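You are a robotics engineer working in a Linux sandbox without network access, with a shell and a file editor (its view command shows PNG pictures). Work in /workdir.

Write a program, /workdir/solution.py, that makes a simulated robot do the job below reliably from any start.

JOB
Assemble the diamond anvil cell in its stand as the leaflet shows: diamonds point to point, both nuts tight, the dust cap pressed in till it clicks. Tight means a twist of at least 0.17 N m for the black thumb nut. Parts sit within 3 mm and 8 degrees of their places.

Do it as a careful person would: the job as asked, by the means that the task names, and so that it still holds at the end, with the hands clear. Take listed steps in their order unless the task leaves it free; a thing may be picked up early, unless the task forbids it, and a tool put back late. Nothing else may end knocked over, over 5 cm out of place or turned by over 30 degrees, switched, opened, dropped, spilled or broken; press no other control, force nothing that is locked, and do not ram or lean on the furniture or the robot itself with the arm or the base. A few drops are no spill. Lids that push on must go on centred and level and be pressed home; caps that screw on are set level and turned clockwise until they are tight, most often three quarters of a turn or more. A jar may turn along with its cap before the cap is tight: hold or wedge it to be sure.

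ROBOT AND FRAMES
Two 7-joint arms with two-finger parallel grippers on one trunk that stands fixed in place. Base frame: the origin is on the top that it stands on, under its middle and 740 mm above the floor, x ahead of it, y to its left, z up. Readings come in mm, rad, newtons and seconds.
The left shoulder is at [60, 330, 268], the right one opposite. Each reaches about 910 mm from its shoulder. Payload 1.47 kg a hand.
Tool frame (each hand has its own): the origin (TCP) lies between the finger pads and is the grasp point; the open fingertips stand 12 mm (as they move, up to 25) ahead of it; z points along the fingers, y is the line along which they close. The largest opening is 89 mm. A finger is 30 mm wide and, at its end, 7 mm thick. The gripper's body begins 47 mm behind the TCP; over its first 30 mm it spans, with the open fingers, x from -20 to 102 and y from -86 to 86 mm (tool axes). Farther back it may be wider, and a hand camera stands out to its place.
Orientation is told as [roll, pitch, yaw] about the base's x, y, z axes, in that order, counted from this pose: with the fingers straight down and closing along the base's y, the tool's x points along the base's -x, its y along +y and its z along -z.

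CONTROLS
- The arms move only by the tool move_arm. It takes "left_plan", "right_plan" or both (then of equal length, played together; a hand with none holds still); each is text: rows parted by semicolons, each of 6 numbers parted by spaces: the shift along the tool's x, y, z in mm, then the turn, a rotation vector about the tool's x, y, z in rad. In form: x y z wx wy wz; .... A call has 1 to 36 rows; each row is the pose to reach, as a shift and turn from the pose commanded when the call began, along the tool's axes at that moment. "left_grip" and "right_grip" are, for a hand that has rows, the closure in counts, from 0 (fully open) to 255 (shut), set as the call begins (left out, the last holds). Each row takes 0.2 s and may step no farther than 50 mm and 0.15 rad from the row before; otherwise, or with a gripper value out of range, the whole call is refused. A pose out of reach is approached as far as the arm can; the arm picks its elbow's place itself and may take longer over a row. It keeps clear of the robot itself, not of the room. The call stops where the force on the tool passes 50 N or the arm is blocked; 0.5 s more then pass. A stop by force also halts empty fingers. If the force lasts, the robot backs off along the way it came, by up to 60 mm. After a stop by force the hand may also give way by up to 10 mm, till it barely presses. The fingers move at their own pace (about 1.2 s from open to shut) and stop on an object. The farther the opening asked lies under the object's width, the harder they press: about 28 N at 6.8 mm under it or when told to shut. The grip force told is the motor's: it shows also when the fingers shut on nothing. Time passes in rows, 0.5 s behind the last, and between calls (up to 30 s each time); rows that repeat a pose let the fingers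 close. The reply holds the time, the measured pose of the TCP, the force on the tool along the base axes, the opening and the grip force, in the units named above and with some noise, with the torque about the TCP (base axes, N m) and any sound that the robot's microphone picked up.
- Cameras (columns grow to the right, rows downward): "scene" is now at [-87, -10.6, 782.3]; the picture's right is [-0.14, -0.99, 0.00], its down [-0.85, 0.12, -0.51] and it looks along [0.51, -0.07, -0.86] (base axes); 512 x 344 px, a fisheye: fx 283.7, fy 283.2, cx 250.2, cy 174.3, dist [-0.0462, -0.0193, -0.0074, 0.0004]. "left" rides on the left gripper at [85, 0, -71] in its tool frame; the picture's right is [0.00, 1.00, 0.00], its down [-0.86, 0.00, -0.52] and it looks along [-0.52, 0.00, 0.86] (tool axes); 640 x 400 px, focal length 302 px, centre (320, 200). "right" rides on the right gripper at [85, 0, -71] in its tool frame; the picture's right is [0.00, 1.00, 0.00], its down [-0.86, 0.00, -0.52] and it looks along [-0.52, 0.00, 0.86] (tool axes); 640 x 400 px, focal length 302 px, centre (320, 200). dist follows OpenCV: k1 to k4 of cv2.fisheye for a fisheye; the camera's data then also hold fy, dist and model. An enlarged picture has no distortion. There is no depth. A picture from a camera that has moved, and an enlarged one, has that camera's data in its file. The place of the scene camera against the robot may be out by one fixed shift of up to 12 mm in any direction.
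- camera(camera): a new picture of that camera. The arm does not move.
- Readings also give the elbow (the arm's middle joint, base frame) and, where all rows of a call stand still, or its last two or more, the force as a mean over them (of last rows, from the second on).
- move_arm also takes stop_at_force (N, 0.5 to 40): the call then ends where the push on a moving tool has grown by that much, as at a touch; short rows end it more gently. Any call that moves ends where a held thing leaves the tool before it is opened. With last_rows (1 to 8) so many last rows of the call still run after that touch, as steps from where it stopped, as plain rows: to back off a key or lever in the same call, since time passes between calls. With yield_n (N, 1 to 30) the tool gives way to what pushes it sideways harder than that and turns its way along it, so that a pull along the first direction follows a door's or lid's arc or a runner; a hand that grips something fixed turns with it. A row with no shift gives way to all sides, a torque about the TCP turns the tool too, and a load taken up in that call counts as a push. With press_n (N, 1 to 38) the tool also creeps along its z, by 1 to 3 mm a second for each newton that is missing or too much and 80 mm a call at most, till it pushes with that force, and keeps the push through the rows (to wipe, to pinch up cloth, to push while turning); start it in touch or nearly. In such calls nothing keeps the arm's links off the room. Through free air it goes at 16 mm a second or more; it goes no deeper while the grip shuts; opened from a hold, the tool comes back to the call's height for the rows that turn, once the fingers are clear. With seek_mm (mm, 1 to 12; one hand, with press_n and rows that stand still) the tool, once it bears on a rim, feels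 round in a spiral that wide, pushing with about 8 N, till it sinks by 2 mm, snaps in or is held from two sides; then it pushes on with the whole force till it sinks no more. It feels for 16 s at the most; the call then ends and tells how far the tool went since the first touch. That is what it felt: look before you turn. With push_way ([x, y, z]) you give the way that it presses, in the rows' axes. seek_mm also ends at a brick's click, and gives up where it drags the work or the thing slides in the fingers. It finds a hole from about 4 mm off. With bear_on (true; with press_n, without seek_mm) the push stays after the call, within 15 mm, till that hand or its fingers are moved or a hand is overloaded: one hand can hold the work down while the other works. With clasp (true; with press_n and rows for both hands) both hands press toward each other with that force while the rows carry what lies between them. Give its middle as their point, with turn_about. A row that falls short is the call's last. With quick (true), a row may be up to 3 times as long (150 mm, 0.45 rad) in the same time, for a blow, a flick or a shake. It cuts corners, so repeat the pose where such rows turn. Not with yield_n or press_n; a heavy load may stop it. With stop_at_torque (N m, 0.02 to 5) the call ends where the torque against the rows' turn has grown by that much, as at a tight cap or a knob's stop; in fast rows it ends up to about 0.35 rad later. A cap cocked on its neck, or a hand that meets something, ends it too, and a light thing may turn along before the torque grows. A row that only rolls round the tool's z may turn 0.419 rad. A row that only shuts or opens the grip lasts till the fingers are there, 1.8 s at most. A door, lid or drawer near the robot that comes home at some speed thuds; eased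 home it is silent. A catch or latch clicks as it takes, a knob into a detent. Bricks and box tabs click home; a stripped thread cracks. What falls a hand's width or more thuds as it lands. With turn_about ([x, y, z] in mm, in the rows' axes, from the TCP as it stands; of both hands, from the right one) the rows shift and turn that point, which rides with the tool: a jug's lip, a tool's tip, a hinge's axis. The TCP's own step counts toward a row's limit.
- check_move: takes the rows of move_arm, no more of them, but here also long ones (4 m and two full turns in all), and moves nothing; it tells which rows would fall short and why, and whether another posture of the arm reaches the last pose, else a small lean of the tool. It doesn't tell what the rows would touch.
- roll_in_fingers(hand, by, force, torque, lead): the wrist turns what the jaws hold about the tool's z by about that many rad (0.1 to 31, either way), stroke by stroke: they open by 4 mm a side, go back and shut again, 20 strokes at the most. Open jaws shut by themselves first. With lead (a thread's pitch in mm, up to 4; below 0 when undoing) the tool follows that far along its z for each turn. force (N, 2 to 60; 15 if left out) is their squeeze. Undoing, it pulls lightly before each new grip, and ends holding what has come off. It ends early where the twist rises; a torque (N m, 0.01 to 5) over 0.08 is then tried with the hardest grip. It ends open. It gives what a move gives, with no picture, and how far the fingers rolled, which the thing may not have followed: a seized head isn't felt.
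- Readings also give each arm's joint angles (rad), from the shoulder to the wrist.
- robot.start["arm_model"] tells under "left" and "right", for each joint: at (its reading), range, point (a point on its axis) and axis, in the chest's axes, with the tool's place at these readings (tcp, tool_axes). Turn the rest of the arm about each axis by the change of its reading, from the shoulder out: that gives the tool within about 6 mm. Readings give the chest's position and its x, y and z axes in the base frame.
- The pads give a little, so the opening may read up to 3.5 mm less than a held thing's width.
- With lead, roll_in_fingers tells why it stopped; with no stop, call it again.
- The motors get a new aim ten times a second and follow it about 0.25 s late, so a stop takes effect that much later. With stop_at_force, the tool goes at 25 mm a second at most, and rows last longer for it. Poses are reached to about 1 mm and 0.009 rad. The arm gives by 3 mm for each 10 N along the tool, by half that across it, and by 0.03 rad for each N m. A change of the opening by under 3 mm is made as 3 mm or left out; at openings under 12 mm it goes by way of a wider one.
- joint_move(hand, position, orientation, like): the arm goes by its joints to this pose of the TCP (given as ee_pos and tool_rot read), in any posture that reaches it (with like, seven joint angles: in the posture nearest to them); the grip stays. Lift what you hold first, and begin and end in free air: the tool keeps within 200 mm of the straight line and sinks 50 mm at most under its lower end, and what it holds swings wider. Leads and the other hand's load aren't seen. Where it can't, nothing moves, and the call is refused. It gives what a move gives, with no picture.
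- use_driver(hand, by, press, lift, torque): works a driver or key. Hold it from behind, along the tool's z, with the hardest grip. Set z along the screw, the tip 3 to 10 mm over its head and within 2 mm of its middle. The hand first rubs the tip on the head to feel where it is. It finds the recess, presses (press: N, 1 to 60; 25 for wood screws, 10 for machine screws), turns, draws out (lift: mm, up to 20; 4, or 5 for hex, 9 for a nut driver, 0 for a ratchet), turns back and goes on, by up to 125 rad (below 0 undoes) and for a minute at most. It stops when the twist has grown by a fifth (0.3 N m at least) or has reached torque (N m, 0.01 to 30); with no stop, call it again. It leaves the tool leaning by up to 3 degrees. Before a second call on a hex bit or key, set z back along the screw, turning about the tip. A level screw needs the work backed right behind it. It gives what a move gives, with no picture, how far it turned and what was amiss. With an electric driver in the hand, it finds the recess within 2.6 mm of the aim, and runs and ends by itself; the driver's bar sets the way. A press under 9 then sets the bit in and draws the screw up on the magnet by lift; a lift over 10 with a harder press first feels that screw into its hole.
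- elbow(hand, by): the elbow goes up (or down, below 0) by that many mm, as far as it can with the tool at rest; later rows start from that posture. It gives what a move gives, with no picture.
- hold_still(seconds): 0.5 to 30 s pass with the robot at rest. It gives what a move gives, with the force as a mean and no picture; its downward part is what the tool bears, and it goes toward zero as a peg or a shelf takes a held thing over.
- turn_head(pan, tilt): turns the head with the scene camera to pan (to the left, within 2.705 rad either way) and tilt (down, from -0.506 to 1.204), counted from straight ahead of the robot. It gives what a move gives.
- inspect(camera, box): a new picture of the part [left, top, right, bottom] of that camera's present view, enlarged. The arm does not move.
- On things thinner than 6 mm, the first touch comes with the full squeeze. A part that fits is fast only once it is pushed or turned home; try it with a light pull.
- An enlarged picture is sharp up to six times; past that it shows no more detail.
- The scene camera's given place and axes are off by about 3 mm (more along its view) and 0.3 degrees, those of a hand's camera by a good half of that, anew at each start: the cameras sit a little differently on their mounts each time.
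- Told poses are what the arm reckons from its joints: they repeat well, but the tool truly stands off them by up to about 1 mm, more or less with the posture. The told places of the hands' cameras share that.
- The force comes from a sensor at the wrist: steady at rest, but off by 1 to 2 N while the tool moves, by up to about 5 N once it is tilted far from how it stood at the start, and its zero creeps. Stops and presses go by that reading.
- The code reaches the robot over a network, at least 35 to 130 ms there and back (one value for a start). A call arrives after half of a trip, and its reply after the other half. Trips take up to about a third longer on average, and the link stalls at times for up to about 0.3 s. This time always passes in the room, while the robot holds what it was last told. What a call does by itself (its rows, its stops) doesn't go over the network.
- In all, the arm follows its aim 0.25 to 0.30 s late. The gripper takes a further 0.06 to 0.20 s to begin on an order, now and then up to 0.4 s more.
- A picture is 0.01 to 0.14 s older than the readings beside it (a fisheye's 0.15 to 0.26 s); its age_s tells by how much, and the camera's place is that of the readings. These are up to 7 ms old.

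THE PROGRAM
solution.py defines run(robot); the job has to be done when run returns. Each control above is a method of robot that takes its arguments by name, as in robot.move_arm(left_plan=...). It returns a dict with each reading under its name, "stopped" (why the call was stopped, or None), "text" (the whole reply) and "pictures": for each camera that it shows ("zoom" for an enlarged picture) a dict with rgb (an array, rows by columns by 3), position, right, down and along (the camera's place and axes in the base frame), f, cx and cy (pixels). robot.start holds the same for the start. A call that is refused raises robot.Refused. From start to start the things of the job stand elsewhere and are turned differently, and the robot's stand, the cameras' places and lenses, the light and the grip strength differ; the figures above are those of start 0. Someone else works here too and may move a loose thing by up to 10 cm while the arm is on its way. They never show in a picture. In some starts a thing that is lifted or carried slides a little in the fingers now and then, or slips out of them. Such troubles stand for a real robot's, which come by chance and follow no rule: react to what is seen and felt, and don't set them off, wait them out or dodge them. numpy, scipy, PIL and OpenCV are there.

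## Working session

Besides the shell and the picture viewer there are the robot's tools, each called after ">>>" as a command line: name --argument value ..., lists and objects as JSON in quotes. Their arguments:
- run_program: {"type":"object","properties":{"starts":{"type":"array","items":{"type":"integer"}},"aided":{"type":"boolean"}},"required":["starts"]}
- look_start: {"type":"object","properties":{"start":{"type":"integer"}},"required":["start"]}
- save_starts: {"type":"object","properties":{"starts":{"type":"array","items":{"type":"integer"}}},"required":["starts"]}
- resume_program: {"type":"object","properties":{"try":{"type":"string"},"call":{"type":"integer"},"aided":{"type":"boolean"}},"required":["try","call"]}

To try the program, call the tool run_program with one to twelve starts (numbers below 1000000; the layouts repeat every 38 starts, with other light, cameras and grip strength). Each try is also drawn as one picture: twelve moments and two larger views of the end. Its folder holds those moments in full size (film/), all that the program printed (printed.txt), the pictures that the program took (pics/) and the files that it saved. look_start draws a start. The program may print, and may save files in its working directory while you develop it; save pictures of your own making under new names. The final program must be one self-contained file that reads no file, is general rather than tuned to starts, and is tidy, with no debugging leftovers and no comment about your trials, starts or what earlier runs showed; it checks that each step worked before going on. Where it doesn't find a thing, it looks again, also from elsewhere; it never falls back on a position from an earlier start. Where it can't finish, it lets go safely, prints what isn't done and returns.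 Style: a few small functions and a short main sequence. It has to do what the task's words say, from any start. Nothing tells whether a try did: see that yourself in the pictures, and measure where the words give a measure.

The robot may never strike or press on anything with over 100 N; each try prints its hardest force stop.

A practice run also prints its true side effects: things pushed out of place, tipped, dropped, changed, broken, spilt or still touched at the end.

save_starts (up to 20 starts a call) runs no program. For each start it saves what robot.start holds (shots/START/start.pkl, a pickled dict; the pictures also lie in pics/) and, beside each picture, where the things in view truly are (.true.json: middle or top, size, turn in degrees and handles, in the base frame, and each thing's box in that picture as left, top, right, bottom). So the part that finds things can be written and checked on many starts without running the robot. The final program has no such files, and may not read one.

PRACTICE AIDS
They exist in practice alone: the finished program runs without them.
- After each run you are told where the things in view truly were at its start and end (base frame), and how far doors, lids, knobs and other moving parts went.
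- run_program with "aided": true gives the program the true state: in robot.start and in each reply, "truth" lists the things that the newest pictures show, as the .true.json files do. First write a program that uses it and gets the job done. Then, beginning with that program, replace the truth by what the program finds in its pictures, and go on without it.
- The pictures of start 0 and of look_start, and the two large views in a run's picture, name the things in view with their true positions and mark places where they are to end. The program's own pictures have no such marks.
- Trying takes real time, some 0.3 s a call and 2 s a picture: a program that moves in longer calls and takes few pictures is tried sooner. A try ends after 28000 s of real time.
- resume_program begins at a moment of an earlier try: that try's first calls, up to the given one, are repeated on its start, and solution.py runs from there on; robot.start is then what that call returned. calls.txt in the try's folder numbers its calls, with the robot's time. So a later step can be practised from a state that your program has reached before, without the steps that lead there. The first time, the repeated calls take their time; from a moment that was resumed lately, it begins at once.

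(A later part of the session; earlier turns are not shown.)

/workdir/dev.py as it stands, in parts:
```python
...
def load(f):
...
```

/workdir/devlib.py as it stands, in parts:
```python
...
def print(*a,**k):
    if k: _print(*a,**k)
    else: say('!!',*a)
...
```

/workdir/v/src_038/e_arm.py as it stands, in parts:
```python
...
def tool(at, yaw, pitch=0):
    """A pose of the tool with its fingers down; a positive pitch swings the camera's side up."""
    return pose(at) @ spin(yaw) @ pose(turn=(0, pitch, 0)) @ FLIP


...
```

>>> run_program --starts '[54,58,61,63,76,77,78,81,83,87,89,94]' --aided true

```text
start 54: the program ran to its end; ended at 1612 s after 733 calls; force stops 0; side effects: none; picture: runs/041_start54/film.png
truly, at the start (base frame, mm): blue loading stand middle [339.0, -50.0, 13.0], turned -68.0 degrees; diamond anvil middle [246.0, -166.0, 16.0], turned 166.0 degrees; studded platen middle [354.0, 164.0, 46.0], turned -126.0 degrees; drilled platen middle [222.0, 173.0, 14.0], turned 66.0 degrees; diamond anvil middle [298.0, -231.0, 18.0], turned 86.0 degrees; copper gasket ring middle [203.0, -178.0, 15.0], turned -104.0 degrees; guide pin middle [357.0, -186.0, 38.0], turned 86.0 degrees; blue spring stack middle [341.0, -321.0, 13.0], turned -50.0 degrees; guide pin middle [354.0, -234.0, 38.0], turned 86.0 degrees; blue spring stack middle [273.0, -366.0, 5.0], turned 32.0 degrees; black thumb nut middle [387.0, -232.0, 16.0], turned -9.0 degrees; black thumb nut middle [375.0, -373.0, 8.0], turned -109.0 degrees; anvil cell leaflet middle [562.0, -42.0, 133.0], turned -85.0 degrees; lint-free cloth middle [294.0, -579.0, 111.0], its own corners [[385.0, -648.0, 111.0], [364.0, -492.0, 112.0], [208.0, -511.0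, 113.0], [229.0, -667.0, 111.0]], 100% lying open; platen board middle [295.0, 139.0, 4.0], turned -101.0 degrees; sponge middle [487.0, -592.0, 126.0]
truly, at the end (base frame, mm): blue loading stand middle [339.0, -50.0, 13.0], turned -68.0 degrees; brass rocker middle [340.0, -50.0, 33.0], turned -173.0 degrees; studded platen middle [339.0, -50.0, 57.0], turned -69.0 degrees; drilled platen middle [340.0, -51.0, 71.0], turned 111.0 degrees; diamond anvil middle [340.0, -50.0, 60.0], turned 170.0 degrees; copper gasket ring middle [340.0, -51.0, 52.0], turned -36.0 degrees; guide pin middle [361.0, -60.0, 52.0], turned 112.0 degrees; blue spring stack middle [352.0, -82.0, 82.0], turned 47.0 degrees; guide pin middle [318.0, -41.0, 52.0], turned 118.0 degrees; blue spring stack middle [328.0, -19.0, 82.0], turned 5.0 degrees; black thumb nut middle [352.0, -82.0, 94.0], turned -21.0 degrees; black thumb nut middle [327.0, -19.0, 94.0], turned -124.0 degrees; red dust cap middle [340.0, -51.0, 81.0], turned 154.0 degrees; lint-free cloth middle [294.0, -579.0, 111.0], its own corners [[385.0, -648.0, 111.0], [364.0, -492.0, 112.0], [208.0, -511.0, 113.0], [229.0, -667.0, 111.0]], 100% lying open; sponge middle [487.0, -592.0, 126.0]; blue lab t-shirt middle [514.0, 346.0, 48.0], its own corners (two of the hem, then the upper outer ends) [[512.0, 440.0, 8.0], [532.0, 334.0, 6.0], [389.0, 434.0, 16.0], [578.0, 411.0, 5.0]], the middle of its top edge [474.0, 237.0, 8.0], 12% lying open

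start 58: the program ran to its end; ended at 3332 s after 1499 calls; force stops 0; side effects: none; picture: runs/041_start58/film.png
truly, at the start (base frame, mm): blue loading stand middle [325.0, -23.0, 13.0], turned 22.0 degrees; brass rocker middle [190.0, -165.0, 14.0], turned -129.0 degrees; diamond anvil middle [288.0, -159.0, 16.0], turned 117.0 degrees; studded platen middle [307.0, 172.0, 46.0], turned -21.0 degrees; drilled platen middle [167.0, 44.0, 11.0], turned -23.0 degrees; copper gasket ring middle [172.0, -221.0, 15.0], turned 43.0 degrees; guide pin middle [329.0, -183.0, 38.0], turned 92.0 degrees; guide pin middle [331.0, -231.0, 38.0], turned 92.0 degrees; black thumb nut middle [366.0, -293.0, 16.0], turned -7.0 degrees; black thumb nut middle [387.0, -365.0, 12.0], turned -127.0 degrees; sponge middle [500.0, -573.0, 126.0]; anvil cell leaflet middle [527.0, -13.0, 133.0], turned -90.0 degrees; sponge middle [610.0, -569.0, 126.0]; lint-free cloth middle [307.0, -579.0, 111.0], its own corners [[404.0, -639.0, 111.0], [367.0, -486.0, 112.0], [214.0, -520.0, 113.0], [251.0, -673.0, 111.0]], 100% lying open; platen board middle [252.0, 133.0, 4.0], turned -88.0 degrees; service report middle [558.0, -771.0, 110.0], its own corners [[445.0, -711.0, 110.0], [463.0, -858.0, 110.0], [672.0, -831.0, 110.0], [653.0, -684.0, 111.0]], 100% lying open
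truly, at the end (base frame, mm): blue loading stand middle [326.0, -24.0, 13.0], turned 23.0 degrees; studded platen middle [326.0, -23.0, 57.0], turned 23.0 degrees; drilled platen middle [326.0, -23.0, 71.0], turned -158.0 degrees; diamond anvil middle [327.0, -22.0, 60.0], turned 86.0 degrees; guide pin middle [335.0, -1.0, 52.0], turned -141.0 degrees; blue spring stack middle [357.0, -11.0, 82.0], turned 92.0 degrees; guide pin middle [317.0, -45.0, 52.0], turned -140.0 degrees; blue spring stack middle [294.0, -36.0, 82.0], turned 59.0 degrees; black thumb nut middle [357.0, -10.0, 94.0], turned 2.0 degrees; black thumb nut middle [294.0, -36.0, 94.0], turned 55.0 degrees; red dust cap middle [326.0, -23.0, 81.0], turned 7.0 degrees; lint-free cloth middle [307.0, -579.0, 111.0], its own corners [[404.0, -639.0, 111.0], [367.0, -486.0, 112.0], [214.0, -520.0, 113.0], [251.0, -673.0, 111.0]], 100% lying open; blue lab t-shirt middle [431.0, 363.0, 48.0], its own corners (two of the hem, then the upper outer ends) [[419.0, 457.0, 8.0], [450.0, 353.0, 6.0], [298.0, 438.0, 16.0], [488.0, 435.0, 5.0]], the middle of its top edge [403.0, 251.0, 8.0], 12% lying open; laundry basket middle [409.0, 354.0, 45.0], turned -178.0 degrees; sponge middle [500.0, -573.0, 126.0]; sponge middle [610.0, -569.0, 126.0]

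start 61: the program ran to its end; ended at 1457 s after 653 calls; force stops 0; side effects: none; picture: runs/041_start61/film.png
truly, at the start (base frame, mm): blue loading stand middle [384.0, -40.0, 13.0], turned -88.0 degrees; diamond anvil middle [326.0, -232.0, 16.0], turned 58.0 degrees; studded platen middle [403.0, 100.0, 46.0], turned -94.0 degrees; drilled platen middle [235.0, 217.0, 11.0], turned 18.0 degrees; diamond anvil middle [357.0, -228.0, 18.0], turned 93.0 degrees; copper gasket ring middle [254.0, -228.0, 15.0], turned -72.0 degrees; guide pin middle [410.0, -177.0, 38.0], turned 93.0 degrees; blue spring stack middle [372.0, -140.0, 5.0], turned 104.0 degrees; guide pin middle [413.0, -225.0, 38.0], turned 93.0 degrees; blue spring stack middle [345.0, -308.0, 13.0], turned 71.0 degrees; black thumb nut middle [462.0, -222.0, 12.0], turned 96.0 degrees; black thumb nut middle [453.0, -159.0, 11.0], turned -77.0 degrees; anvil cell leaflet middle [603.0, -54.0, 133.0], turned -85.0 degrees; anvil board middle [350.0, -252.0, 11.0], turned -87.0 degrees; platen board middle [330.0, 138.0, 4.0], turned -87.0 degrees; lint-free cloth middle [393.0, -573.0, 111.0], its own corners [[491.0, -632.0, 111.0], [452.0, -480.0, 112.0], [299.0, -516.0, 113.0], [338.0, -668.0, 111.0]], 100% lying open
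truly, at the end (base frame, mm): blue loading stand middle [384.0, -40.0, 13.0], turned -88.0 degrees; studded platen middle [385.0, -40.0, 57.0], turned -88.0 degrees; drilled platen middle [385.0, -40.0, 71.0], turned 91.0 degrees; guide pin middle [402.0, -56.0, 52.0], turned 100.0 degrees; blue spring stack middle [386.0, -75.0, 82.0], turned -133.0 degrees; guide pin middle [367.0, -24.0, 52.0], turned 129.0 degrees; blue spring stack middle [384.0, -6.0, 82.0], turned 144.0 degrees; black thumb nut middle [383.0, -6.0, 94.0], turned 56.0 degrees; black thumb nut middle [386.0, -74.0, 94.0], turned -171.0 degrees; red dust cap middle [385.0, -40.0, 81.0], turned 30.0 degrees; lint-free cloth middle [393.0, -573.0, 111.0], its own corners [[491.0, -632.0, 111.0], [452.0, -480.0, 112.0], [299.0, -516.0, 113.0], [338.0, -668.0, 111.0]], 100% lying open; blue lab t-shirt middle [506.0, 370.0, 48.0], its own corners (two of the hem, then the upper outer ends) [[494.0, 464.0, 8.0], [526.0, 360.0, 6.0], [373.0, 443.0, 16.0], [563.0, 442.0, 5.0]], the middle of its top edge [480.0, 258.0, 8.0], 12% lying open; laundry basket middle [484.0, 361.0, 45.0], turned -177.0 degrees; sponge middle [586.0, -565.0, 126.0]; platen board middle [330.0, 138.0, 4.0], turned -87.0 degrees; lint-free cloth middle [403.0, -773.0, 111.0], its own corners [[493.0, -843.0, 114.0], [474.0, -687.0, 111.0], [317.0, -704.0, 112.0], [337.0, -860.0, 111.0]], 100% lying open

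start 63: the program ran to its end; ended at 1618 s after 700 calls; force stops 0; side effects: none; picture: runs/041_start63/film.png
truly, at the start (base frame, mm): blue loading stand middle [298.0, -113.0, 13.0], turned 114.0 degrees; brass rocker middle [271.0, -225.0, 11.0], turned 19.0 degrees; studded platen middle [378.0, 76.0, 46.0], turned -41.0 degrees; drilled platen middle [248.0, 63.0, 14.0], turned -51.0 degrees; diamond anvil middle [324.0, -310.0, 18.0], turned 87.0 degrees; copper gasket ring middle [342.0, -237.0, 15.0], turned 98.0 degrees; guide pin middle [382.0, -265.0, 38.0], turned 87.0 degrees; blue spring stack middle [412.0, -363.0, 13.0], turned -22.0 degrees; guide pin middle [380.0, -313.0, 38.0], turned 87.0 degrees; blue spring stack middle [299.0, -388.0, 13.0], turned 24.0 degrees; black thumb nut middle [426.0, -306.0, 10.0], turned -41.0 degrees; black thumb nut middle [419.0, -421.0, 9.0], turned 37.0 degrees; lint-free cloth middle [323.0, -658.0, 111.0], its own corners [[414.0, -727.0, 111.0], [392.0, -571.0, 112.0], [236.0, -591.0, 113.0], [258.0, -746.0, 111.0]], 100% lying open; sponge middle [516.0, -670.0, 126.0]; anvil cell leaflet middle [575.0, -103.0, 133.0], turned -94.0 degrees; platen board middle [338.0, 57.0, 4.0], turned -96.0 degrees
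truly, at the end (base frame, mm): blue loading stand middle [298.0, -113.0, 13.0], turned 114.0 degrees; studded platen middle [298.0, -113.0, 57.0], turned -66.0 degrees; drilled platen middle [299.0, -113.0, 71.0], turned -67.0 degrees; guide pin middle [320.0, -121.0, 52.0], turned 128.0 degrees; blue spring stack middle [312.0, -144.0, 82.0], turned 33.0 degrees; guide pin middle [276.0, -104.0, 52.0], turned 129.0 degrees; blue spring stack middle [285.0, -81.0, 82.0], turned 87.0 degrees; black thumb nut middle [284.0, -81.0, 94.0], turned 157.0 degrees; black thumb nut middle [312.0, -144.0, 94.0], turned 47.0 degrees; red dust cap middle [299.0, -113.0, 81.0], turned -100.0 degrees; lint-free cloth middle [323.0, -658.0, 111.0], its own corners [[414.0, -727.0, 111.0], [392.0, -571.0, 112.0], [236.0, -591.0, 113.0], [258.0, -746.0, 111.0]], 100% lying open; blue lab t-shirt middle [536.0, 268.0, 48.0], its own corners (two of the hem, then the upper outer ends) [[533.0, 363.0, 8.0], [554.0, 257.0, 6.0], [411.0, 355.0, 16.0], [599.0, 334.0, 5.0]], the middle of its top edge [497.0, 159.0, 8.0], 12% lying open; sponge middle [516.0, -670.0, 126.0]; laundry basket middle [513.0, 261.0, 45.0], turned 177.0 degrees; anvil board middle [314.0, -334.0, 11.0], turned -93.0 degrees; platen board middle [338.0, 57.0, 4.0], turned -96.0 degrees

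start 76: the program ran to its end; ended at 1398 s after 623 calls; force stops 0; side effects: none; picture: runs/041_start76/film.png
truly, at the start (base frame, mm): blue loading stand middle [307.0, -47.0, 13.0], turned -21.0 degrees; studded platen middle [245.0, 227.0, 38.0], turned 2.0 degrees; drilled platen middle [254.0, 141.0, 14.0], turned -177.0 degrees; diamond anvil middle [344.0, -237.0, 18.0], turned 89.0 degrees; copper gasket ring middle [268.0, -243.0, 15.0], turned -58.0 degrees; guide pin middle [401.0, -189.0, 38.0], turned 89.0 degrees; blue spring stack middle [450.0, -151.0, 5.0], turned -3.0 degrees; guide pin middle [400.0, -237.0, 38.0], turned 89.0 degrees; blue spring stack middle [358.0, -296.0, 13.0], turned 104.0 degrees; black thumb nut middle [444.0, -359.0, 9.0], turned -132.0 degrees; black thumb nut middle [444.0, -313.0, 9.0], turned 9.0 degrees; lint-free cloth middle [358.0, -584.0, 111.0], its own corners [[453.0, -649.0, 111.0], [424.0, -495.0, 112.0], [269.0, -521.0, 113.0], [298.0, -675.0, 111.0]], 100% lying open; sponge middle [552.0, -588.0, 126.0]; anvil cell leaflet middle [599.0, -12.0, 133.0], turned -90.0 degrees; anvil board middle [336.0, -261.0, 11.0], turned -91.0 degrees; sponge middle [662.0, -589.0, 126.0]
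truly, at the end (base frame, mm): blue loading stand middle [307.0, -47.0, 13.0], turned -21.0 degrees; studded platen middle [307.0, -47.0, 57.0], turned -21.0 degrees; drilled platen middle [308.0, -47.0, 71.0], turned 159.0 degrees; guide pin middle [328.0, -38.0, 52.0], turned 170.0 degrees; blue spring stack middle [339.0, -59.0, 82.0], turned 65.0 degrees; guide pin middle [286.0, -57.0, 52.0], turned 175.0 degrees; blue spring stack middle [275.0, -34.0, 82.0], turned -136.0 degrees; black thumb nut middle [275.0, -35.0, 94.0], turned -153.0 degrees; black thumb nut middle [339.0, -59.0, 94.0], turned -72.0 degrees; red dust cap middle [308.0, -47.0, 81.0], turned -21.0 degrees; lint-free cloth middle [358.0, -584.0, 111.0], its own corners [[453.0, -649.0, 111.0], [424.0, -495.0, 112.0], [269.0, -521.0, 113.0], [298.0, -675.0, 111.0]], 100% lying open; blue lab t-shirt middle [530.0, 350.0, 48.0], its own corners (two of the hem, then the upper outer ends) [[523.0, 444.0, 8.0], [549.0, 340.0, 6.0], [402.0, 432.0, 16.0], [591.0, 419.0, 5.0]], the middle of its top edge [497.0, 240.0, 8.0], 12% lying open; sponge middle [552.0, -588.0, 126.0]; laundry basket middle [508.0, 342.0, 45.0], turned 179.0 degrees; platen board middle [355.0, 136.0, 4.0], turned -87.0 degrees; lint-free cloth middle [356.0, -784.0, 111.0], its own corners [[442.0, -860.0, 114.0], [432.0, -703.0, 111.0], [275.0, -710.0, 112.0], [285.0, -867.0, 111.0]], 100% lying open

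start 77: the program ran to its end; ended at 1655 s after 775 calls; force stops 0; side effects: none; picture: runs/041_start77/film.png
truly, at the start (base frame, mm): blue loading stand middle [344.0, 4.0, 13.0], turned -6.0 degrees; brass rocker middle [244.0, -205.0, 14.0], turned 43.0 degrees; diamond anvil middle [326.0, -166.0, 16.0], turned 90.0 degrees; studded platen middle [377.0, 152.0, 46.0], turned 90.0 degrees; drilled platen middle [208.0, 127.0, 12.0], turned -99.0 degrees; diamond anvil middle [326.0, -214.0, 18.0], turned 90.0 degrees; copper gasket ring middle [207.0, -127.0, 7.0], turned 134.0 degrees; guide pin middle [382.0, -166.0, 38.0], turned 90.0 degrees; blue spring stack middle [321.0, -350.0, 5.0], turned 51.0 degrees; guide pin middle [382.0, -214.0, 38.0], turned 90.0 degrees; blue spring stack middle [428.0, -231.0, 7.0], turned -94.0 degrees; black thumb nut middle [382.0, -262.0, 16.0], turned 90.0 degrees; black thumb nut middle [406.0, -107.0, 8.0], turned -166.0 degrees; anvil cell leaflet middle [568.0, -3.0, 133.0], turned -92.0 degrees; platen board middle [319.0, 152.0, 4.0], turned -90.0 degrees; lint-free cloth middle [344.0, -561.0, 111.0], its own corners [[439.0, -625.0, 111.0], [409.0, -471.0, 112.0], [254.0, -499.0, 113.0], [284.0, -653.0, 111.0]], 100% lying open
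truly, at the end (base frame, mm): blue loading stand middle [344.0, 4.0, 13.0], turned -6.0 degrees; brass rocker middle [345.0, 4.0, 33.0], turned 4.0 degrees; studded platen middle [345.0, 5.0, 57.0], turned 174.0 degrees; drilled platen middle [344.0, 4.0, 71.0], turned -6.0 degrees; diamond anvil middle [345.0, 4.0, 60.0], turned 57.0 degrees; copper gasket ring middle [345.0, 4.0, 52.0], turned 11.0 degrees; guide pin middle [362.0, 19.0, 52.0], turned -168.0 degrees; blue spring stack middle [310.0, 9.0, 82.0], turned -36.0 degrees; guide pin middle [327.0, -10.0, 52.0], turned -169.0 degrees; blue spring stack middle [378.0, 1.0, 82.0], turned 145.0 degrees; black thumb nut middle [378.0, 1.0, 94.0], turned 75.0 degrees; black thumb nut middle [311.0, 8.0, 94.0], turned 163.0 degrees; red dust cap middle [344.0, 4.0, 81.0], turned 167.0 degrees; lint-free cloth middle [344.0, -561.0, 111.0], its own corners [[439.0, -625.0, 111.0], [409.0, -471.0, 112.0], [254.0, -499.0, 113.0], [284.0, -653.0, 111.0]], 100% lying open; sponge middle [538.0, -563.0, 126.0]; blue lab t-shirt middle [507.0, 375.0, 48.0], its own corners (two of the hem, then the upper outer ends) [[499.0, 469.0, 8.0], [526.0, 364.0, 6.0], [377.0, 455.0, 16.0], [567.0, 444.0, 5.0]], the middle of its top edge [474.0, 264.0, 8.0], 12% lying open

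start 78: the program ran to its end; ended at 1495 s after 667 calls; force stops 0; side effects: none; picture: runs/041_start78/film.png
truly, at the start (base frame, mm): blue loading stand middle [203.0, -51.0, 13.0], turned 19.0 degrees; studded platen middle [275.0, 156.0, 46.0], turned -88.0 degrees; drilled platen middle [177.0, 176.0, 12.0], turned 41.0 degrees; guide pin middle [317.0, -193.0, 38.0], turned 84.0 degrees; blue spring stack middle [363.0, -294.0, 5.0], turned 154.0 degrees; guide pin middle [312.0, -241.0, 38.0], turned 84.0 degrees; black thumb nut middle [349.0, -369.0, 8.0], turned -84.0 degrees; black thumb nut middle [281.0, -338.0, 16.0], turned 98.0 degrees; sponge middle [433.0, -604.0, 126.0]; sponge middle [543.0, -614.0, 126.0]; lint-free cloth middle [241.0, -583.0, 111.0], its own corners [[329.0, -656.0, 111.0], [314.0, -499.0, 112.0], [157.0, -512.0, 113.0], [172.0, -668.0, 111.0]], 100% lying open; anvil cell leaflet middle [520.0, -81.0, 133.0], turned -89.0 degrees; platen board middle [293.0, 118.0, 4.0], turned -94.0 degrees; service report middle [463.0, -808.0, 110.0], its own corners [[359.0, -732.0, 110.0], [358.0, -880.0, 110.0], [568.0, -883.0, 110.0], [569.0, -735.0, 111.0]], 100% lying open; anvil board middle [246.0, -259.0, 11.0], turned -96.0 degrees; lint-free cloth middle [221.0, -781.0, 111.0], its own corners [[300.0, -865.0, 114.0], [304.0, -707.0, 111.0], [147.0, -701.0, 112.0], [143.0, -858.0, 111.0]], 100% lying open
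truly, at the end (base frame, mm): blue loading stand middle [203.0, -51.0, 13.0], turned 19.0 degrees; brass rocker middle [204.0, -51.0, 33.0], turned 33.0 degrees; studded platen middle [204.0, -51.0, 57.0], turned 19.0 degrees; drilled platen middle [204.0, -51.0, 71.0], turned -162.0 degrees; guide pin middle [214.0, -30.0, 52.0], turned 53.0 degrees; blue spring stack middle [236.0, -40.0, 82.0], turned -163.0 degrees; guide pin middle [194.0, -72.0, 52.0], turned -146.0 degrees; blue spring stack middle [171.0, -61.0, 82.0], turned 105.0 degrees; black thumb nut middle [171.0, -62.0, 94.0], turned -169.0 degrees; black thumb nut middle [236.0, -40.0, 94.0], turned 131.0 degrees; red dust cap middle [204.0, -51.0, 81.0], turned 111.0 degrees; lint-free cloth middle [241.0, -583.0, 111.0], its own corners [[329.0, -656.0, 111.0], [314.0, -499.0, 112.0], [157.0, -512.0, 113.0], [172.0, -668.0, 111.0]], 100% lying open; sponge middle [433.0, -604.0, 126.0]; blue lab t-shirt middle [493.0, 333.0, 48.0], its own corners (two of the hem, then the upper outer ends) [[495.0, 428.0, 8.0], [511.0, 321.0, 6.0], [372.0, 426.0, 16.0], [560.0, 396.0, 5.0]], the middle of its top edge [450.0, 226.0, 8.0], 12% lying open; laundry basket middle [470.0, 327.0, 45.0], turned 174.0 degrees; sponge middle [543.0, -614.0, 126.0]

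start 81: the program ran to its end; ended at 2028 s after 911 calls; force stops 0; side effects: none; picture: runs/041_start81/film.png
truly, at the start (base frame, mm): blue loading stand middle [326.0, -126.0, 13.0], turned -130.0 degrees; studded platen middle [366.0, 75.0, 46.0], turned -166.0 degrees; drilled platen middle [220.0, 55.0, 14.0], turned 27.0 degrees; copper gasket ring middle [300.0, -343.0, 15.0], turned -32.0 degrees; guide pin middle [350.0, -260.0, 38.0], turned 87.0 degrees; blue spring stack middle [389.0, -316.0, 9.0], turned 92.0 degrees; guide pin middle [347.0, -308.0, 38.0], turned 87.0 degrees; black thumb nut middle [386.0, -409.0, 9.0], turned 130.0 degrees; black thumb nut middle [400.0, -360.0, 12.0], turned 90.0 degrees; anvil cell leaflet middle [541.0, -136.0, 133.0], turned -92.0 degrees; sponge middle [483.0, -665.0, 126.0]; lint-free cloth middle [290.0, -652.0, 111.0], its own corners [[381.0, -722.0, 111.0], [359.0, -566.0, 112.0], [203.0, -585.0, 113.0], [225.0, -741.0, 111.0]], 100% lying open; sponge middle [593.0, -671.0, 126.0]; platen board middle [301.0, 60.0, 4.0], turned -94.0 degrees; anvil board middle [282.0, -328.0, 11.0], turned -93.0 degrees; blue lab t-shirt middle [503.0, 274.0, 48.0], its own corners (two of the hem, then the upper outer ends) [[500.0, 368.0, 8.0], [521.0, 262.0, 6.0], [378.0, 361.0, 16.0], [567.0, 339.0, 5.0]], the middle of its top edge [464.0, 165.0, 8.0], 12% lying open
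truly, at the end (base frame, mm): blue loading stand middle [326.0, -126.0, 13.0], turned -130.0 degrees; brass rocker middle [326.0, -125.0, 33.0], turned -55.0 degrees; studded platen middle [326.0, -126.0, 57.0], turned 50.0 degrees; drilled platen middle [326.0, -125.0, 71.0], turned -131.0 degrees; diamond anvil middle [327.0, -126.0, 60.0], turned 25.0 degrees; guide pin middle [324.0, -102.0, 52.0], turned 95.0 degrees; blue spring stack middle [348.0, -100.0, 82.0], turned -24.0 degrees; guide pin middle [328.0, -149.0, 52.0], turned 116.0 degrees; blue spring stack middle [304.0, -151.0, 82.0], turned -55.0 degrees; black thumb nut middle [348.0, -99.0, 94.0], turned 54.0 degrees; black thumb nut middle [304.0, -152.0, 94.0], turned 12.0 degrees; red dust cap middle [326.0, -125.0, 81.0], turned 78.0 degrees; lint-free cloth middle [290.0, -652.0, 111.0], its own corners [[381.0, -722.0, 111.0], [359.0, -566.0, 112.0], [203.0, -585.0, 113.0], [225.0, -741.0, 111.0]], 100% lying open; blue lab t-shirt middle [503.0, 274.0, 48.0], its own corners (two of the hem, then the upper outer ends) [[500.0, 368.0, 8.0], [521.0, 262.0, 6.0], [378.0, 361.0, 16.0], [567.0, 339.0, 5.0]], the middle of its top edge [464.0, 165.0, 8.0], 12% lying open; sponge middle [483.0, -665.0, 126.0]; laundry basket middle [480.0, 267.0, 45.0], turned 177.0 degrees

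start 83: the program ran to its end; ended at 1353 s after 581 calls; force stops 0; side effects: none; picture: runs/041_start83/film.png
truly, at the start (base frame, mm): blue loading stand middle [335.0, -44.0, 13.0], turned -16.0 degrees; brass rocker middle [233.0, -223.0, 14.0], turned -2.0 degrees; studded platen middle [381.0, 83.0, 46.0], turned 166.0 degrees; drilled platen middle [272.0, 159.0, 14.0], turned -147.0 degrees; diamond anvil middle [340.0, -228.0, 18.0], turned 88.0 degrees; copper gasket ring middle [229.0, -164.0, 13.0], turned 45.0 degrees; guide pin middle [398.0, -181.0, 38.0], turned 88.0 degrees; blue spring stack middle [409.0, -158.0, 13.0], turned 175.0 degrees; guide pin middle [396.0, -229.0, 38.0], turned 88.0 degrees; blue spring stack middle [312.0, -346.0, 13.0], turned 177.0 degrees; black thumb nut middle [368.0, -301.0, 16.0], turned -14.0 degrees; black thumb nut middle [439.0, -330.0, 9.0], turned -65.0 degrees; red dust cap middle [162.0, -241.0, 9.0], turned -30.0 degrees; anvil cell leaflet middle [567.0, -61.0, 133.0], turned -95.0 degrees; lint-free cloth middle [348.0, -575.0, 111.0], its own corners [[441.0, -642.0, 111.0], [415.0, -487.0, 112.0], [260.0, -510.0, 113.0], [286.0, -665.0, 111.0]], 100% lying open; anvil board middle [331.0, -251.0, 11.0], turned -92.0 degrees
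truly, at the end (base frame, mm): blue loading stand middle [335.0, -44.0, 13.0], turned -16.0 degrees; studded platen middle [336.0, -44.0, 57.0], turned 164.0 degrees; drilled platen middle [336.0, -43.0, 71.0], turned -17.0 degrees; guide pin middle [356.0, -33.0, 52.0], turned 164.0 degrees; blue spring stack middle [369.0, -53.0, 82.0], turned -134.0 degrees; guide pin middle [315.0, -55.0, 52.0], turned 172.0 degrees; blue spring stack middle [303.0, -34.0, 82.0], turned -76.0 degrees; black thumb nut middle [368.0, -53.0, 94.0], turned -9.0 degrees; black thumb nut middle [303.0, -34.0, 94.0], turned -127.0 degrees; red dust cap middle [336.0, -43.0, 81.0], turned -119.0 degrees; lint-free cloth middle [348.0, -575.0, 111.0], its own corners [[441.0, -642.0, 111.0], [415.0, -487.0, 112.0], [260.0, -510.0, 113.0], [286.0, -665.0, 111.0]], 100% lying open; sponge middle [542.0, -583.0, 126.0]; blue lab t-shirt middle [537.0, 356.0, 48.0], its own corners (two of the hem, then the upper outer ends) [[532.0, 450.0, 8.0], [556.0, 345.0, 6.0], [410.0, 440.0, 16.0], [599.0, 424.0, 5.0]], the middle of its top edge [501.0, 246.0, 8.0], 12% lying open; laundry basket middle [514.0, 349.0, 45.0], turned 178.0 degrees; platen board middle [326.0, 147.0, 4.0], turned -92.0 degrees; lint-free cloth middle [343.0, -775.0, 111.0], its own corners [[427.0, -852.0, 114.0], [420.0, -695.0, 111.0], [263.0, -699.0, 112.0], [270.0, -857.0, 111.0]], 100% lying open

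start 87: the program ran to its end; ended at 3591 s after 1614 calls; force stops 0; side effects: none; picture: runs/041_start87/film.png
truly, at the start (base frame, mm): blue loading stand middle [303.0, -53.0, 13.0], turned 83.0 degrees; studded platen middle [313.0, 135.0, 46.0], turned 109.0 degrees; drilled platen middle [166.0, 151.0, 14.0], turned 147.0 degrees; copper gasket ring middle [236.0, -279.0, 15.0], turned 36.0 degrees; guide pin middle [318.0, -187.0, 38.0], turned 92.0 degrees; blue spring stack middle [371.0, -371.0, 5.0], turned 177.0 degrees; guide pin middle [319.0, -235.0, 38.0], turned 92.0 degrees; black thumb nut middle [365.0, -323.0, 12.0], turned 83.0 degrees; black thumb nut middle [364.0, -273.0, 11.0], turned -160.0 degrees; anvil cell leaflet middle [508.0, -22.0, 133.0], turned -96.0 degrees; sponge middle [486.0, -579.0, 126.0]; sponge middle [596.0, -576.0, 126.0]; lint-free cloth middle [293.0, -584.0, 111.0], its own corners [[390.0, -644.0, 111.0], [354.0, -491.0, 112.0], [201.0, -524.0, 113.0], [236.0, -677.0, 111.0]], 100% lying open; platen board middle [241.0, 136.0, 4.0], turned -93.0 degrees; anvil board middle [256.0, -261.0, 11.0], turned -88.0 degrees; blue lab t-shirt middle [424.0, 358.0, 48.0], its own corners (two of the hem, then the upper outer ends) [[413.0, 451.0, 8.0], [444.0, 348.0, 6.0], [292.0, 433.0, 16.0], [482.0, 429.0, 5.0]], the middle of its top edge [395.0, 246.0, 8.0], 12% lying open
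truly, at the end (base frame, mm): blue loading stand middle [303.0, -53.0, 13.0], turned 83.0 degrees; studded platen middle [302.0, -52.0, 57.0], turned 83.0 degrees; drilled platen middle [302.0, -52.0, 71.0], turned 83.0 degrees; diamond anvil middle [302.0, -52.0, 60.0], turned 154.0 degrees; guide pin middle [288.0, -34.0, 52.0], turned 123.0 degrees; black thumb nut middle [298.0, -86.0, 94.0], turned 111.0 degrees; black thumb nut middle [306.0, -18.0, 94.0], turned -88.0 degrees; lint-free cloth middle [293.0, -584.0, 111.0], its own corners [[390.0, -644.0, 111.0], [354.0, -491.0, 112.0], [201.0, -524.0, 113.0], [236.0, -677.0, 111.0]], 100% lying open; blue lab t-shirt middle [424.0, 358.0, 48.0], its own corners (two of the hem, then the upper outer ends) [[413.0, 451.0, 8.0], [444.0, 348.0, 6.0], [292.0, 433.0, 16.0], [482.0, 429.0, 5.0]], the middle of its top edge [395.0, 246.0, 8.0], 12% lying open; sponge middle [486.0, -579.0, 126.0]; laundry basket middle [402.0, 349.0, 45.0], turned -178.0 degrees; sponge middle [596.0, -576.0, 126.0]; platen board middle [241.0, 136.0, 4.0], turned -93.0 degrees; lint-free cloth middle [299.0, -783.0, 111.0], its own corners [[388.0, -855.0, 114.0], [372.0, -699.0, 111.0], [215.0, -713.0, 112.0], [232.0, -869.0, 111.0]], 100% lying open; anvil board middle [256.0, -261.0, 11.0], turned -88.0 degrees; service report middle [543.0, -778.0, 110.0], its own corners [[430.0, -717.0, 110.0], [447.0, -863.0, 110.0], [656.0, -839.0, 110.0], [638.0, -692.0, 111.0]], 100% lying open

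start 89: the program ran to its end; ended at 1463 s after 632 calls; force stops 0; side effects: none; picture: runs/041_start89/film.png
truly, at the start (base frame, mm): blue loading stand middle [265.0, -94.0, 13.0], turned 103.0 degrees; brass rocker middle [196.0, -251.0, 14.0], turned -128.0 degrees; diamond anvil middle [250.0, -234.0, 16.0], turned 53.0 degrees; studded platen middle [329.0, 92.0, 46.0], turned 122.0 degrees; drilled platen middle [198.0, 59.0, 14.0], turned 138.0 degrees; diamond anvil middle [274.0, -286.0, 18.0], turned 83.0 degrees; copper gasket ring middle [216.0, -303.0, 15.0], turned 83.0 degrees; guide pin middle [335.0, -244.0, 38.0], turned 83.0 degrees; blue spring stack middle [316.0, -427.0, 5.0], turned -153.0 degrees; guide pin middle [330.0, -292.0, 38.0], turned 83.0 degrees; blue spring stack middle [330.0, -209.0, 8.0], turned 151.0 degrees; black thumb nut middle [375.0, -335.0, 8.0], turned 78.0 degrees; black thumb nut middle [363.0, -393.0, 9.0], turned -61.0 degrees; lint-free cloth middle [253.0, -633.0, 111.0], its own corners [[340.0, -707.0, 111.0], [327.0, -550.0, 112.0], [170.0, -561.0, 113.0], [183.0, -717.0, 111.0]], 100% lying open; sponge middle [445.0, -657.0, 126.0]; anvil cell leaflet middle [538.0, -146.0, 133.0], turned -98.0 degrees
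truly, at the end (base frame, mm): blue loading stand middle [265.0, -94.0, 13.0], turned 103.0 degrees; brass rocker middle [265.0, -94.0, 33.0], turned -73.0 degrees; studded platen middle [265.0, -94.0, 57.0], turned 103.0 degrees; drilled platen middle [266.0, -94.0, 71.0], turned 102.0 degrees; guide pin middle [285.0, -106.0, 52.0], turned 114.0 degrees; blue spring stack middle [258.0, -60.0, 82.0], turned 179.0 degrees; guide pin middle [246.0, -81.0, 52.0], turned 134.0 degrees; blue spring stack middle [273.0, -126.0, 82.0], turned -93.0 degrees; black thumb nut middle [273.0, -127.0, 94.0], turned 108.0 degrees; black thumb nut middle [258.0, -61.0, 94.0], turned -95.0 degrees; red dust cap middle [266.0, -94.0, 81.0], turned -130.0 degrees; lint-free cloth middle [253.0, -633.0, 111.0], its own corners [[340.0, -707.0, 111.0], [327.0, -550.0, 112.0], [170.0, -561.0, 113.0], [183.0, -717.0, 111.0]], 100% lying open; sponge middle [445.0, -657.0, 126.0]; blue lab t-shirt middle [520.0, 279.0, 48.0], its own corners (two of the hem, then the upper outer ends) [[523.0, 374.0, 8.0], [538.0, 267.0, 6.0], [401.0, 374.0, 16.0], [587.0, 341.0, 5.0]], the middle of its top edge [475.0, 173.0, 8.0], 12% lying open; laundry basket middle [497.0, 274.0, 45.0], turned 173.0 degrees; sponge middle [554.0, -669.0, 126.0]

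start 94: the program ran to its end; ended at 1518 s after 680 calls; force stops 0; side effects: none; picture: runs/041_start94/film.png
truly, at the start (base frame, mm): blue loading stand middle [335.0, -133.0, 13.0], turned 19.0 degrees; diamond anvil middle [278.0, -276.0, 16.0], turned -175.0 degrees; studded platen middle [334.0, 10.0, 46.0], turned -27.0 degrees; drilled platen middle [165.0, -37.0, 11.0], turned 123.0 degrees; diamond anvil middle [295.0, -306.0, 18.0], turned 94.0 degrees; copper gasket ring middle [214.0, -224.0, 11.0], turned -17.0 degrees; guide pin middle [348.0, -254.0, 38.0], turned 94.0 degrees; blue spring stack middle [315.0, -258.0, 13.0], turned -35.0 degrees; guide pin middle [351.0, -301.0, 38.0], turned 94.0 degrees; blue spring stack middle [403.0, -340.0, 5.0], turned -68.0 degrees; black thumb nut middle [400.0, -435.0, 8.0], turned -142.0 degrees; black thumb nut middle [330.0, -435.0, 11.0], turned -12.0 degrees; anvil cell leaflet middle [547.0, -51.0, 133.0], turned -88.0 degrees; lint-free cloth middle [340.0, -651.0, 111.0], its own corners [[439.0, -707.0, 111.0], [397.0, -556.0, 112.0], [245.0, -595.0, 113.0], [287.0, -747.0, 111.0]], 100% lying open; sponge middle [533.0, -638.0, 126.0]; platen board middle [264.0, 60.0, 4.0], turned -81.0 degrees
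truly, at the end (base frame, mm): blue loading stand middle [335.0, -133.0, 13.0], turned 19.0 degrees; brass rocker middle [335.0, -132.0, 33.0], turned 95.0 degrees; studded platen middle [335.0, -132.0, 57.0], turned 19.0 degrees; drilled platen middle [336.0, -132.0, 71.0], turned 18.0 degrees; guide pin middle [345.0, -111.0, 52.0], turned 64.0 degrees; blue spring stack middle [368.0, -121.0, 82.0], turned -58.0 degrees; guide pin middle [325.0, -153.0, 52.0], turned 71.0 degrees; blue spring stack middle [303.0, -143.0, 82.0], turned -88.0 degrees; black thumb nut middle [367.0, -121.0, 94.0], turned 100.0 degrees; black thumb nut middle [303.0, -143.0, 94.0], turned -172.0 degrees; red dust cap middle [336.0, -132.0, 81.0], turned 39.0 degrees; blue lab t-shirt middle [430.0, 295.0, 48.0], its own corners (two of the hem, then the upper outer ends) [[415.0, 389.0, 8.0], [450.0, 286.0, 6.0], [295.0, 365.0, 16.0], [484.0, 369.0, 5.0]], the middle of its top edge [406.0, 182.0, 8.0], 12% lying open; lint-free cloth middle [340.0, -651.0, 111.0], its own corners [[439.0, -707.0, 111.0], [397.0, -556.0, 112.0], [245.0, -595.0, 113.0], [287.0, -747.0, 111.0]], 100% lying open; laundry basket middle [408.0, 285.0, 45.0], turned -176.0 degrees; sponge middle [533.0, -638.0, 126.0]; anvil board middle [289.0, -330.0, 11.0], turned -86.0 degrees
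```

```bash
cd /workdir && cat > rep <<'E'
#!/bin/bash
cd /workdir; ./sm $1; for d in runs/$1_*; do echo "$d: $(grep -c 'torque asked' $d/log.txt) tight, $(grep -c snap $d/log.txt) snap, leant $(grep -c 'leant' $d/log.txt), thud $(grep -c thud $d/log.txt) | $(grep '^!!' $d/log.txt | sed -E 's/stopped in row.*left the tool.*/slip/; s/!! //' | uniq -c | sed -E 's/^ +//' | tr '\n' ';' | cut -c1-330)"; done
E
chmod +x rep; ./rep 041
```

```text
041_start54: 3 1 1 2 2 2 2 2 2 1 1 1 1 2 2 2 2 2 2 2 1 1  | 0 undone | end t 1612.3 real 2294 cpu 191
041_start58: 3 2 2 1 1 2 2 2 2 1 1 10 1 1 2 1 1 1 1 2 2 4 2 4 2 2 1 1  | 0 undone | end t 3331.5 real 4140 cpu 705
041_start61: 2 2 2 2 2 2 2 2 2 2 3 4 2 2 1 1  | 0 undone | end t 1456.6 real 2129 cpu 170
041_start63: 2 2 2 1 1 2 2 2 2 2 2 2 2 3 2 3 1 1  | 0 undone | end t 1617.6 real 2278 cpu 187
041_start76: 2 2 2 2 2 2 2 2 3 2 2 2 2 2 1 1  | 0 undone | end t 1398.4 real 1956 cpu 160
041_start77: 2 2 2 2 2 2 2 1 1 1 1 1 1 1 1 2 3 2 2 4 2 2 1 1  | 0 undone | end t 1655.4 real 2252 cpu 187
041_start78: 3 2 2 2 2 2 2 2 2 2 2 2 2 3 1 1  | 0 undone | end t 1494.5 real 2149 cpu 169
041_start81: 2 2 2 2 1 1 4 1 2 2 2 2 2 2 2 3 2 3 1 1  | 0 undone | end t 2028.0 real 2660 cpu 362
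041_start83: 2 2 2 2 2 2 2 2 2 2 2 2 2 2 1 1  | 0 undone | end t 1353.1 real 1935 cpu 162
041_start87: 2 2 2 2 2 2 2 2 2 2 3 3 2 20 1  | 2 undone | end t 3591.3 real 4163 cpu 719
041_start89: 2 1 1 2 2 2 2 2 2 2 2 2 2 2 2 2 1 1  | 0 undone | end t 1462.5 real 2093 cpu 184
041_start94: 3 2 2 2 2 2 2 2 2 2 2 3 2 3 1 1  | 0 undone | end t 1517.5 real 2107 cpu 171
runs/041_start54: 3 tight, 1 snap, leant 0, thud 0 | 1 studded platen: the left arm slip;1 brass rocker: the fingers did not close on it;1 drilled platen: it does not go into its seat;
runs/041_start58: 3 tight, 1 snap, leant 0, thud 0 | 1 studded platen: it has moved in the fingers;1 studded platen: the left arm slip;1 copper gasket: the right arm slip;1 guide pin: the right arm slip;1 guide pin: it is not in sight;1 guide pin: the right arm slip;9 guide pin: it is not in sight;1 drilled platen: it does not go into its seat;1 spring stack: the right arm slip;
runs/041_start61: 3 tight, 1 snap, leant 0, thud 0 | 
runs/041_start63: 3 tight, 1 snap, leant 0, thud 0 | 1 studded platen: the left arm slip;1 copper gasket: the right arm slip;
runs/041_start76: 3 tight, 1 snap, leant 0, thud 0 | 1 spring stack: the right arm slip;
runs/041_start77: 2 tight, 1 snap, leant 0, thud 0 | 1 drilled platen: the fingers did not get down to it;1 drilled platen: the left arm slip;
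runs/041_start78: 3 tight, 1 snap, leant 0, thud 0 | 1 studded platen: the left arm slip;
runs/041_start81: 3 tight, 1 snap, leant 0, thud 0 | 2 diamond anvil: the right arm slip;3 diamond anvil: it is not in sight;
runs/041_start83: 3 tight, 1 snap, leant 0, thud 0 | 
runs/041_start87: 3 tight, 0 snap, leant 0, thud 0 | 1 dust cap: the fingers did not close on it;19 dust cap: it is not in sight;1 Not done: place dust cap;1 Not done: press home dust cap;
runs/041_start89: 3 tight, 1 snap, leant 0, thud 0 | 1 brass rocker: the right arm slip;
runs/041_start94: 3 tight, 1 snap, leant 0, thud 0 | 1 studded platen: the right arm slip;1 brass rocker: the right arm slip;
```

```bash
cd /workdir; ./ev 041_start87 'step 12' 26; python3 - <<'E'
import pickle,glob
for f in sorted(glob.glob('/workdir/runs/041_start87/k_*')):
    d=pickle.load(open(f,'rb'))
    c=[(t['centre'],t['tilt']) for t in d['truth'] if 'cap' in t['name'] and 'size' in t]
    if c and int(f.split('k_')[1][:3])>70: print(f[-16:],c)
E
```

```text
== step 12 CAP call 582
 ex k67 [ 199.4 -400.3 8.5] -> CAP [ 199.6 -400.4 8.9] t0 h-1 err [-0.4 0.6 -0.1] true t0
 take_hold right cost 5.8 [ 202.1 -397.4 36.5] lean [-23. 19.2] yaw -130 hold phi 30 at [10.4 0. 25.9] w18 direct True 2s
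 #594 {'sf': 5} [201.8, -397.4, 36.4]  w 24.4 
!! dust cap: the fingers did not close on it
-- survey CAP call 597
look round k68
 ex k69 [302.8 -51.9 84.5] -> None
 ex k70 [148 164 15] -> None
 ex k71 [272 -34 25] -> None
 ex k72 [ 170 -260 15] -> None
 ex k73 [ 170 -228 15] -> None
 ex k74 [ 172 -292 15] -> None
== step 12 CAP call 653
!! dust cap: it is not in sight
-- survey CAP call 653
look round k75
 ex k76 [302.3 -51.8 84.5] -> None
 ex k77 [156 134 15] -> None
 ex k78 [266 -50 25] -> None
 ex k79 [158 150 15] -> None
 ex k80 [158 118 15] -> None
 ex k81 [160 182 15] -> None
== step 12 CAP call 707
!! dust cap: it is not in sight
-- survey CAP call 707
t87/k_071_ex.pkl [([126.0, -460.0, 9.0], 90)]
t87/k_072_ex.pkl [([126.0, -460.0, 9.0], 90)]
t87/k_073_ex.pkl [([126.0, -460.0, 9.0], 90)]
t87/k_074_ex.pkl [([126.0, -460.0, 9.0], 90)]
7/k_075_over.pkl [([126.0, -460.0, 9.0], 90)]
t87/k_076_ex.pkl [([126.0, -460.0, 9.0], 90)]
t87/k_077_ex.pkl [([126.0, -460.0, 9.0], 90)]
t87/k_078_ex.pkl [([126.0, -460.0, 9.0], 90)]
t87/k_079_ex.pkl [([126.0, -460.0, 9.0], 90)]
t87/k_080_ex.pkl [([126.0, -460.0, 9.0], 90)]
t87/k_081_ex.pkl [([126.0, -460.0, 9.0], 90)]
7/k_082_over.pkl [([126.0, -460.0, 9.0], 90)]
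t87/k_083_ex.pkl [([126.0, -460.0, 9.0], 90)]
t87/k_084_ex.pkl [([126.0, -460.0, 9.0], 90)]
t87/k_085_ex.pkl [([126.0, -460.0, 9.0], 90)]
t87/k_086_ex.pkl [([126.0, -460.0, 9.0], 90)]
t87/k_087_ex.pkl [([126.0, -460.0, 9.0], 90)]
t87/k_088_ex.pkl [([126.0, -460.0, 9.0], 90)]
7/k_089_over.pkl [([126.0, -460.0, 9.0], 90)]
t87/k_090_ex.pkl [([126.0, -460.0, 9.0], 90)]
t87/k_091_ex.pkl [([126.0, -460.0, 9.0], 90)]
t87/k_092_ex.pkl [([126.0, -460.0, 9.0], 90)]
t87/k_093_ex.pkl [([126.0, -460.0, 9.0], 90)]
t87/k_094_ex.pkl [([126.0, -460.0, 9.0], 90)]
7/k_095_over.pkl [([126.0, -460.0, 9.0], 90)]
t87/k_096_ex.pkl [([126.0, -460.0, 9.0], 90)]
t87/k_097_ex.pkl [([126.0, -460.0, 9.0], 90)]
t87/k_098_ex.pkl [([126.0, -460.0, 9.0], 90)]
t87/k_099_ex.pkl [([126.0, -460.0, 9.0], 90)]
t87/k_100_ex.pkl [([126.0, -460.0, 9.0], 90)]
t87/k_101_ex.pkl [([126.0, -460.0, 9.0], 90)]
7/k_102_over.pkl [([126.0, -460.0, 9.0], 90)]
t87/k_103_ex.pkl [([126.0, -460.0, 9.0], 90)]
t87/k_104_ex.pkl [([126.0, -460.0, 9.0], 90)]
t87/k_105_ex.pkl [([126.0, -460.0, 9.0], 90)]
t87/k_106_ex.pkl [([126.0, -460.0, 9.0], 90)]
t87/k_107_ex.pkl [([126.0, -460.0, 9.0], 90)]
t87/k_108_ex.pkl [([126.0, -460.0, 9.0], 90)]
7/k_109_over.pkl [([126.0, -460.0, 9.0], 90)]
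t87/k_110_ex.pkl [([126.0, -460.0, 9.0], 90)]
t87/k_111_ex.pkl [([126.0, -460.0, 9.0], 90)]
t87/k_112_ex.pkl [([126.0, -460.0, 9.0], 90)]
t87/k_113_ex.pkl [([126.0, -460.0, 9.0], 90)]
7/k_114_over.pkl [([126.0, -460.0, 9.0], 90)]
t87/k_115_ex.pkl [([126.0, -460.0, 9.0], 90)]
t87/k_116_ex.pkl [([126.0, -460.0, 9.0], 90)]
t87/k_117_ex.pkl [([126.0, -460.0, 9.0], 90)]
t87/k_118_ex.pkl [([126.0, -460.0, 9.0], 90)]
t87/k_119_ex.pkl [([126.0, -460.0, 9.0], 90)]
t87/k_120_ex.pkl [([126.0, -460.0, 9.0], 90)]
7/k_121_over.pkl [([126.0, -460.0, 9.0], 90)]
t87/k_122_ex.pkl [([126.0, -460.0, 9.0], 90)]
t87/k_123_ex.pkl [([126.0, -460.0, 9.0], 90)]
t87/k_124_ex.pkl [([126.0, -460.0, 9.0], 90)]
t87/k_125_ex.pkl [([126.0, -460.0, 9.0], 90)]
t87/k_126_ex.pkl [([126.0, -460.0, 9.0], 90)]
7/k_127_over.pkl [([126.0, -460.0, 9.0], 90)]
t87/k_128_ex.pkl [([126.0, -460.0, 9.0], 90)]
t87/k_129_ex.pkl [([126.0, -460.0, 9.0], 90)]
t87/k_130_ex.pkl [([126.0, -460.0, 9.0], 90)]
t87/k_131_ex.pkl [([126.0, -460.0, 9.0], 90)]
t87/k_132_ex.pkl [([126.0, -460.0, 9.0], 90)]
7/k_133_over.pkl [([126.0, -460.0, 9.0], 90)]
t87/k_134_ex.pkl [([126.0, -460.0, 9.0], 90)]
t87/k_135_ex.pkl [([126.0, -460.0, 9.0], 90)]
t87/k_136_ex.pkl [([126.0, -460.0, 9.0], 90)]
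t87/k_137_ex.pkl [([126.0, -460.0, 9.0], 90)]
t87/k_138_ex.pkl [([126.0, -460.0, 9.0], 90)]
t87/k_139_ex.pkl [([126.0, -460.0, 9.0], 90)]
7/k_140_over.pkl [([126.0, -460.0, 9.0], 90)]
t87/k_141_ex.pkl [([126.0, -460.0, 9.0], 90)]
t87/k_142_ex.pkl [([126.0, -460.0, 9.0], 90)]
t87/k_143_ex.pkl [([126.0, -460.0, 9.0], 90)]
t87/k_144_ex.pkl [([126.0, -460.0, 9.0], 90)]
t87/k_145_ex.pkl [([126.0, -460.0, 9.0], 90)]
t87/k_146_ex.pkl [([126.0, -460.0, 9.0], 90)]
7/k_147_over.pkl [([126.0, -460.0, 9.0], 90)]
t87/k_148_ex.pkl [([126.0, -460.0, 9.0], 90)]
t87/k_149_ex.pkl [([126.0, -460.0, 9.0], 90)]
t87/k_150_ex.pkl [([126.0, -460.0, 9.0], 90)]
t87/k_151_ex.pkl [([126.0, -460.0, 9.0], 90)]
t87/k_152_ex.pkl [([126.0, -460.0, 9.0], 90)]
t87/k_153_ex.pkl [([126.0, -460.0, 9.0], 90)]
7/k_154_over.pkl [([126.0, -460.0, 9.0], 90)]
t87/k_155_ex.pkl [([126.0, -460.0, 9.0], 90)]
t87/k_156_ex.pkl [([126.0, -460.0, 9.0], 90)]
t87/k_157_ex.pkl [([126.0, -460.0, 9.0], 90)]
t87/k_158_ex.pkl [([126.0, -460.0, 9.0], 90)]
7/k_159_over.pkl [([126.0, -460.0, 9.0], 90)]
t87/k_160_ex.pkl [([126.0, -460.0, 9.0], 90)]
t87/k_161_ex.pkl [([126.0, -460.0, 9.0], 90)]
t87/k_162_ex.pkl [([126.0, -460.0, 9.0], 90)]
t87/k_163_ex.pkl [([126.0, -460.0, 9.0], 90)]
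t87/k_164_ex.pkl [([126.0, -460.0, 9.0], 90)]
t87/k_165_ex.pkl [([126.0, -460.0, 9.0], 90)]
7/k_166_over.pkl [([126.0, -460.0, 9.0], 90)]
t87/k_167_ex.pkl [([126.0, -460.0, 9.0], 90)]
t87/k_168_ex.pkl [([126.0, -460.0, 9.0], 90)]
t87/k_169_ex.pkl [([126.0, -460.0, 9.0], 90)]
t87/k_170_ex.pkl [([126.0, -460.0, 9.0], 90)]
t87/k_171_ex.pkl [([126.0, -460.0, 9.0], 90)]
7/k_172_over.pkl [([126.0, -460.0, 9.0], 90)]
t87/k_173_ex.pkl [([126.0, -460.0, 9.0], 90)]
t87/k_174_ex.pkl [([126.0, -460.0, 9.0], 90)]
t87/k_175_ex.pkl [([126.0, -460.0, 9.0], 90)]
t87/k_176_ex.pkl [([126.0, -460.0, 9.0], 90)]
t87/k_177_ex.pkl [([126.0, -460.0, 9.0], 90)]
t87/k_178_ex.pkl [([126.0, -460.0, 9.0], 90)]
7/k_179_over.pkl [([126.0, -460.0, 9.0], 90)]
t87/k_180_ex.pkl [([126.0, -460.0, 9.0], 90)]
t87/k_181_ex.pkl [([126.0, -460.0, 9.0], 90)]
t87/k_182_ex.pkl [([126.0, -460.0, 9.0], 90)]
t87/k_183_ex.pkl [([126.0, -460.0, 9.0], 90)]
t87/k_184_ex.pkl [([126.0, -460.0, 9.0], 90)]
t87/k_185_ex.pkl [([126.0, -460.0, 9.0], 90)]
7/k_186_over.pkl [([126.0, -460.0, 9.0], 90)]
t87/k_187_ex.pkl [([126.0, -460.0, 9.0], 90)]
t87/k_188_ex.pkl [([126.0, -460.0, 9.0], 90)]
t87/k_189_ex.pkl [([126.0, -460.0, 9.0], 90)]
t87/k_190_ex.pkl [([126.0, -460.0, 9.0], 90)]
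t87/k_191_ex.pkl [([126.0, -460.0, 9.0], 90)]
t87/k_192_ex.pkl [([126.0, -460.0, 9.0], 90)]
7/k_193_over.pkl [([126.0, -460.0, 9.0], 90)]
t87/k_194_ex.pkl [([126.0, -460.0, 9.0], 90)]
t87/k_195_ex.pkl [([126.0, -460.0, 9.0], 90)]
t87/k_196_ex.pkl [([126.0, -460.0, 9.0], 90)]
t87/k_197_ex.pkl [([126.0, -460.0, 9.0], 90)]
t87/k_198_ex.pkl [([126.0, -460.0, 9.0], 90)]
```

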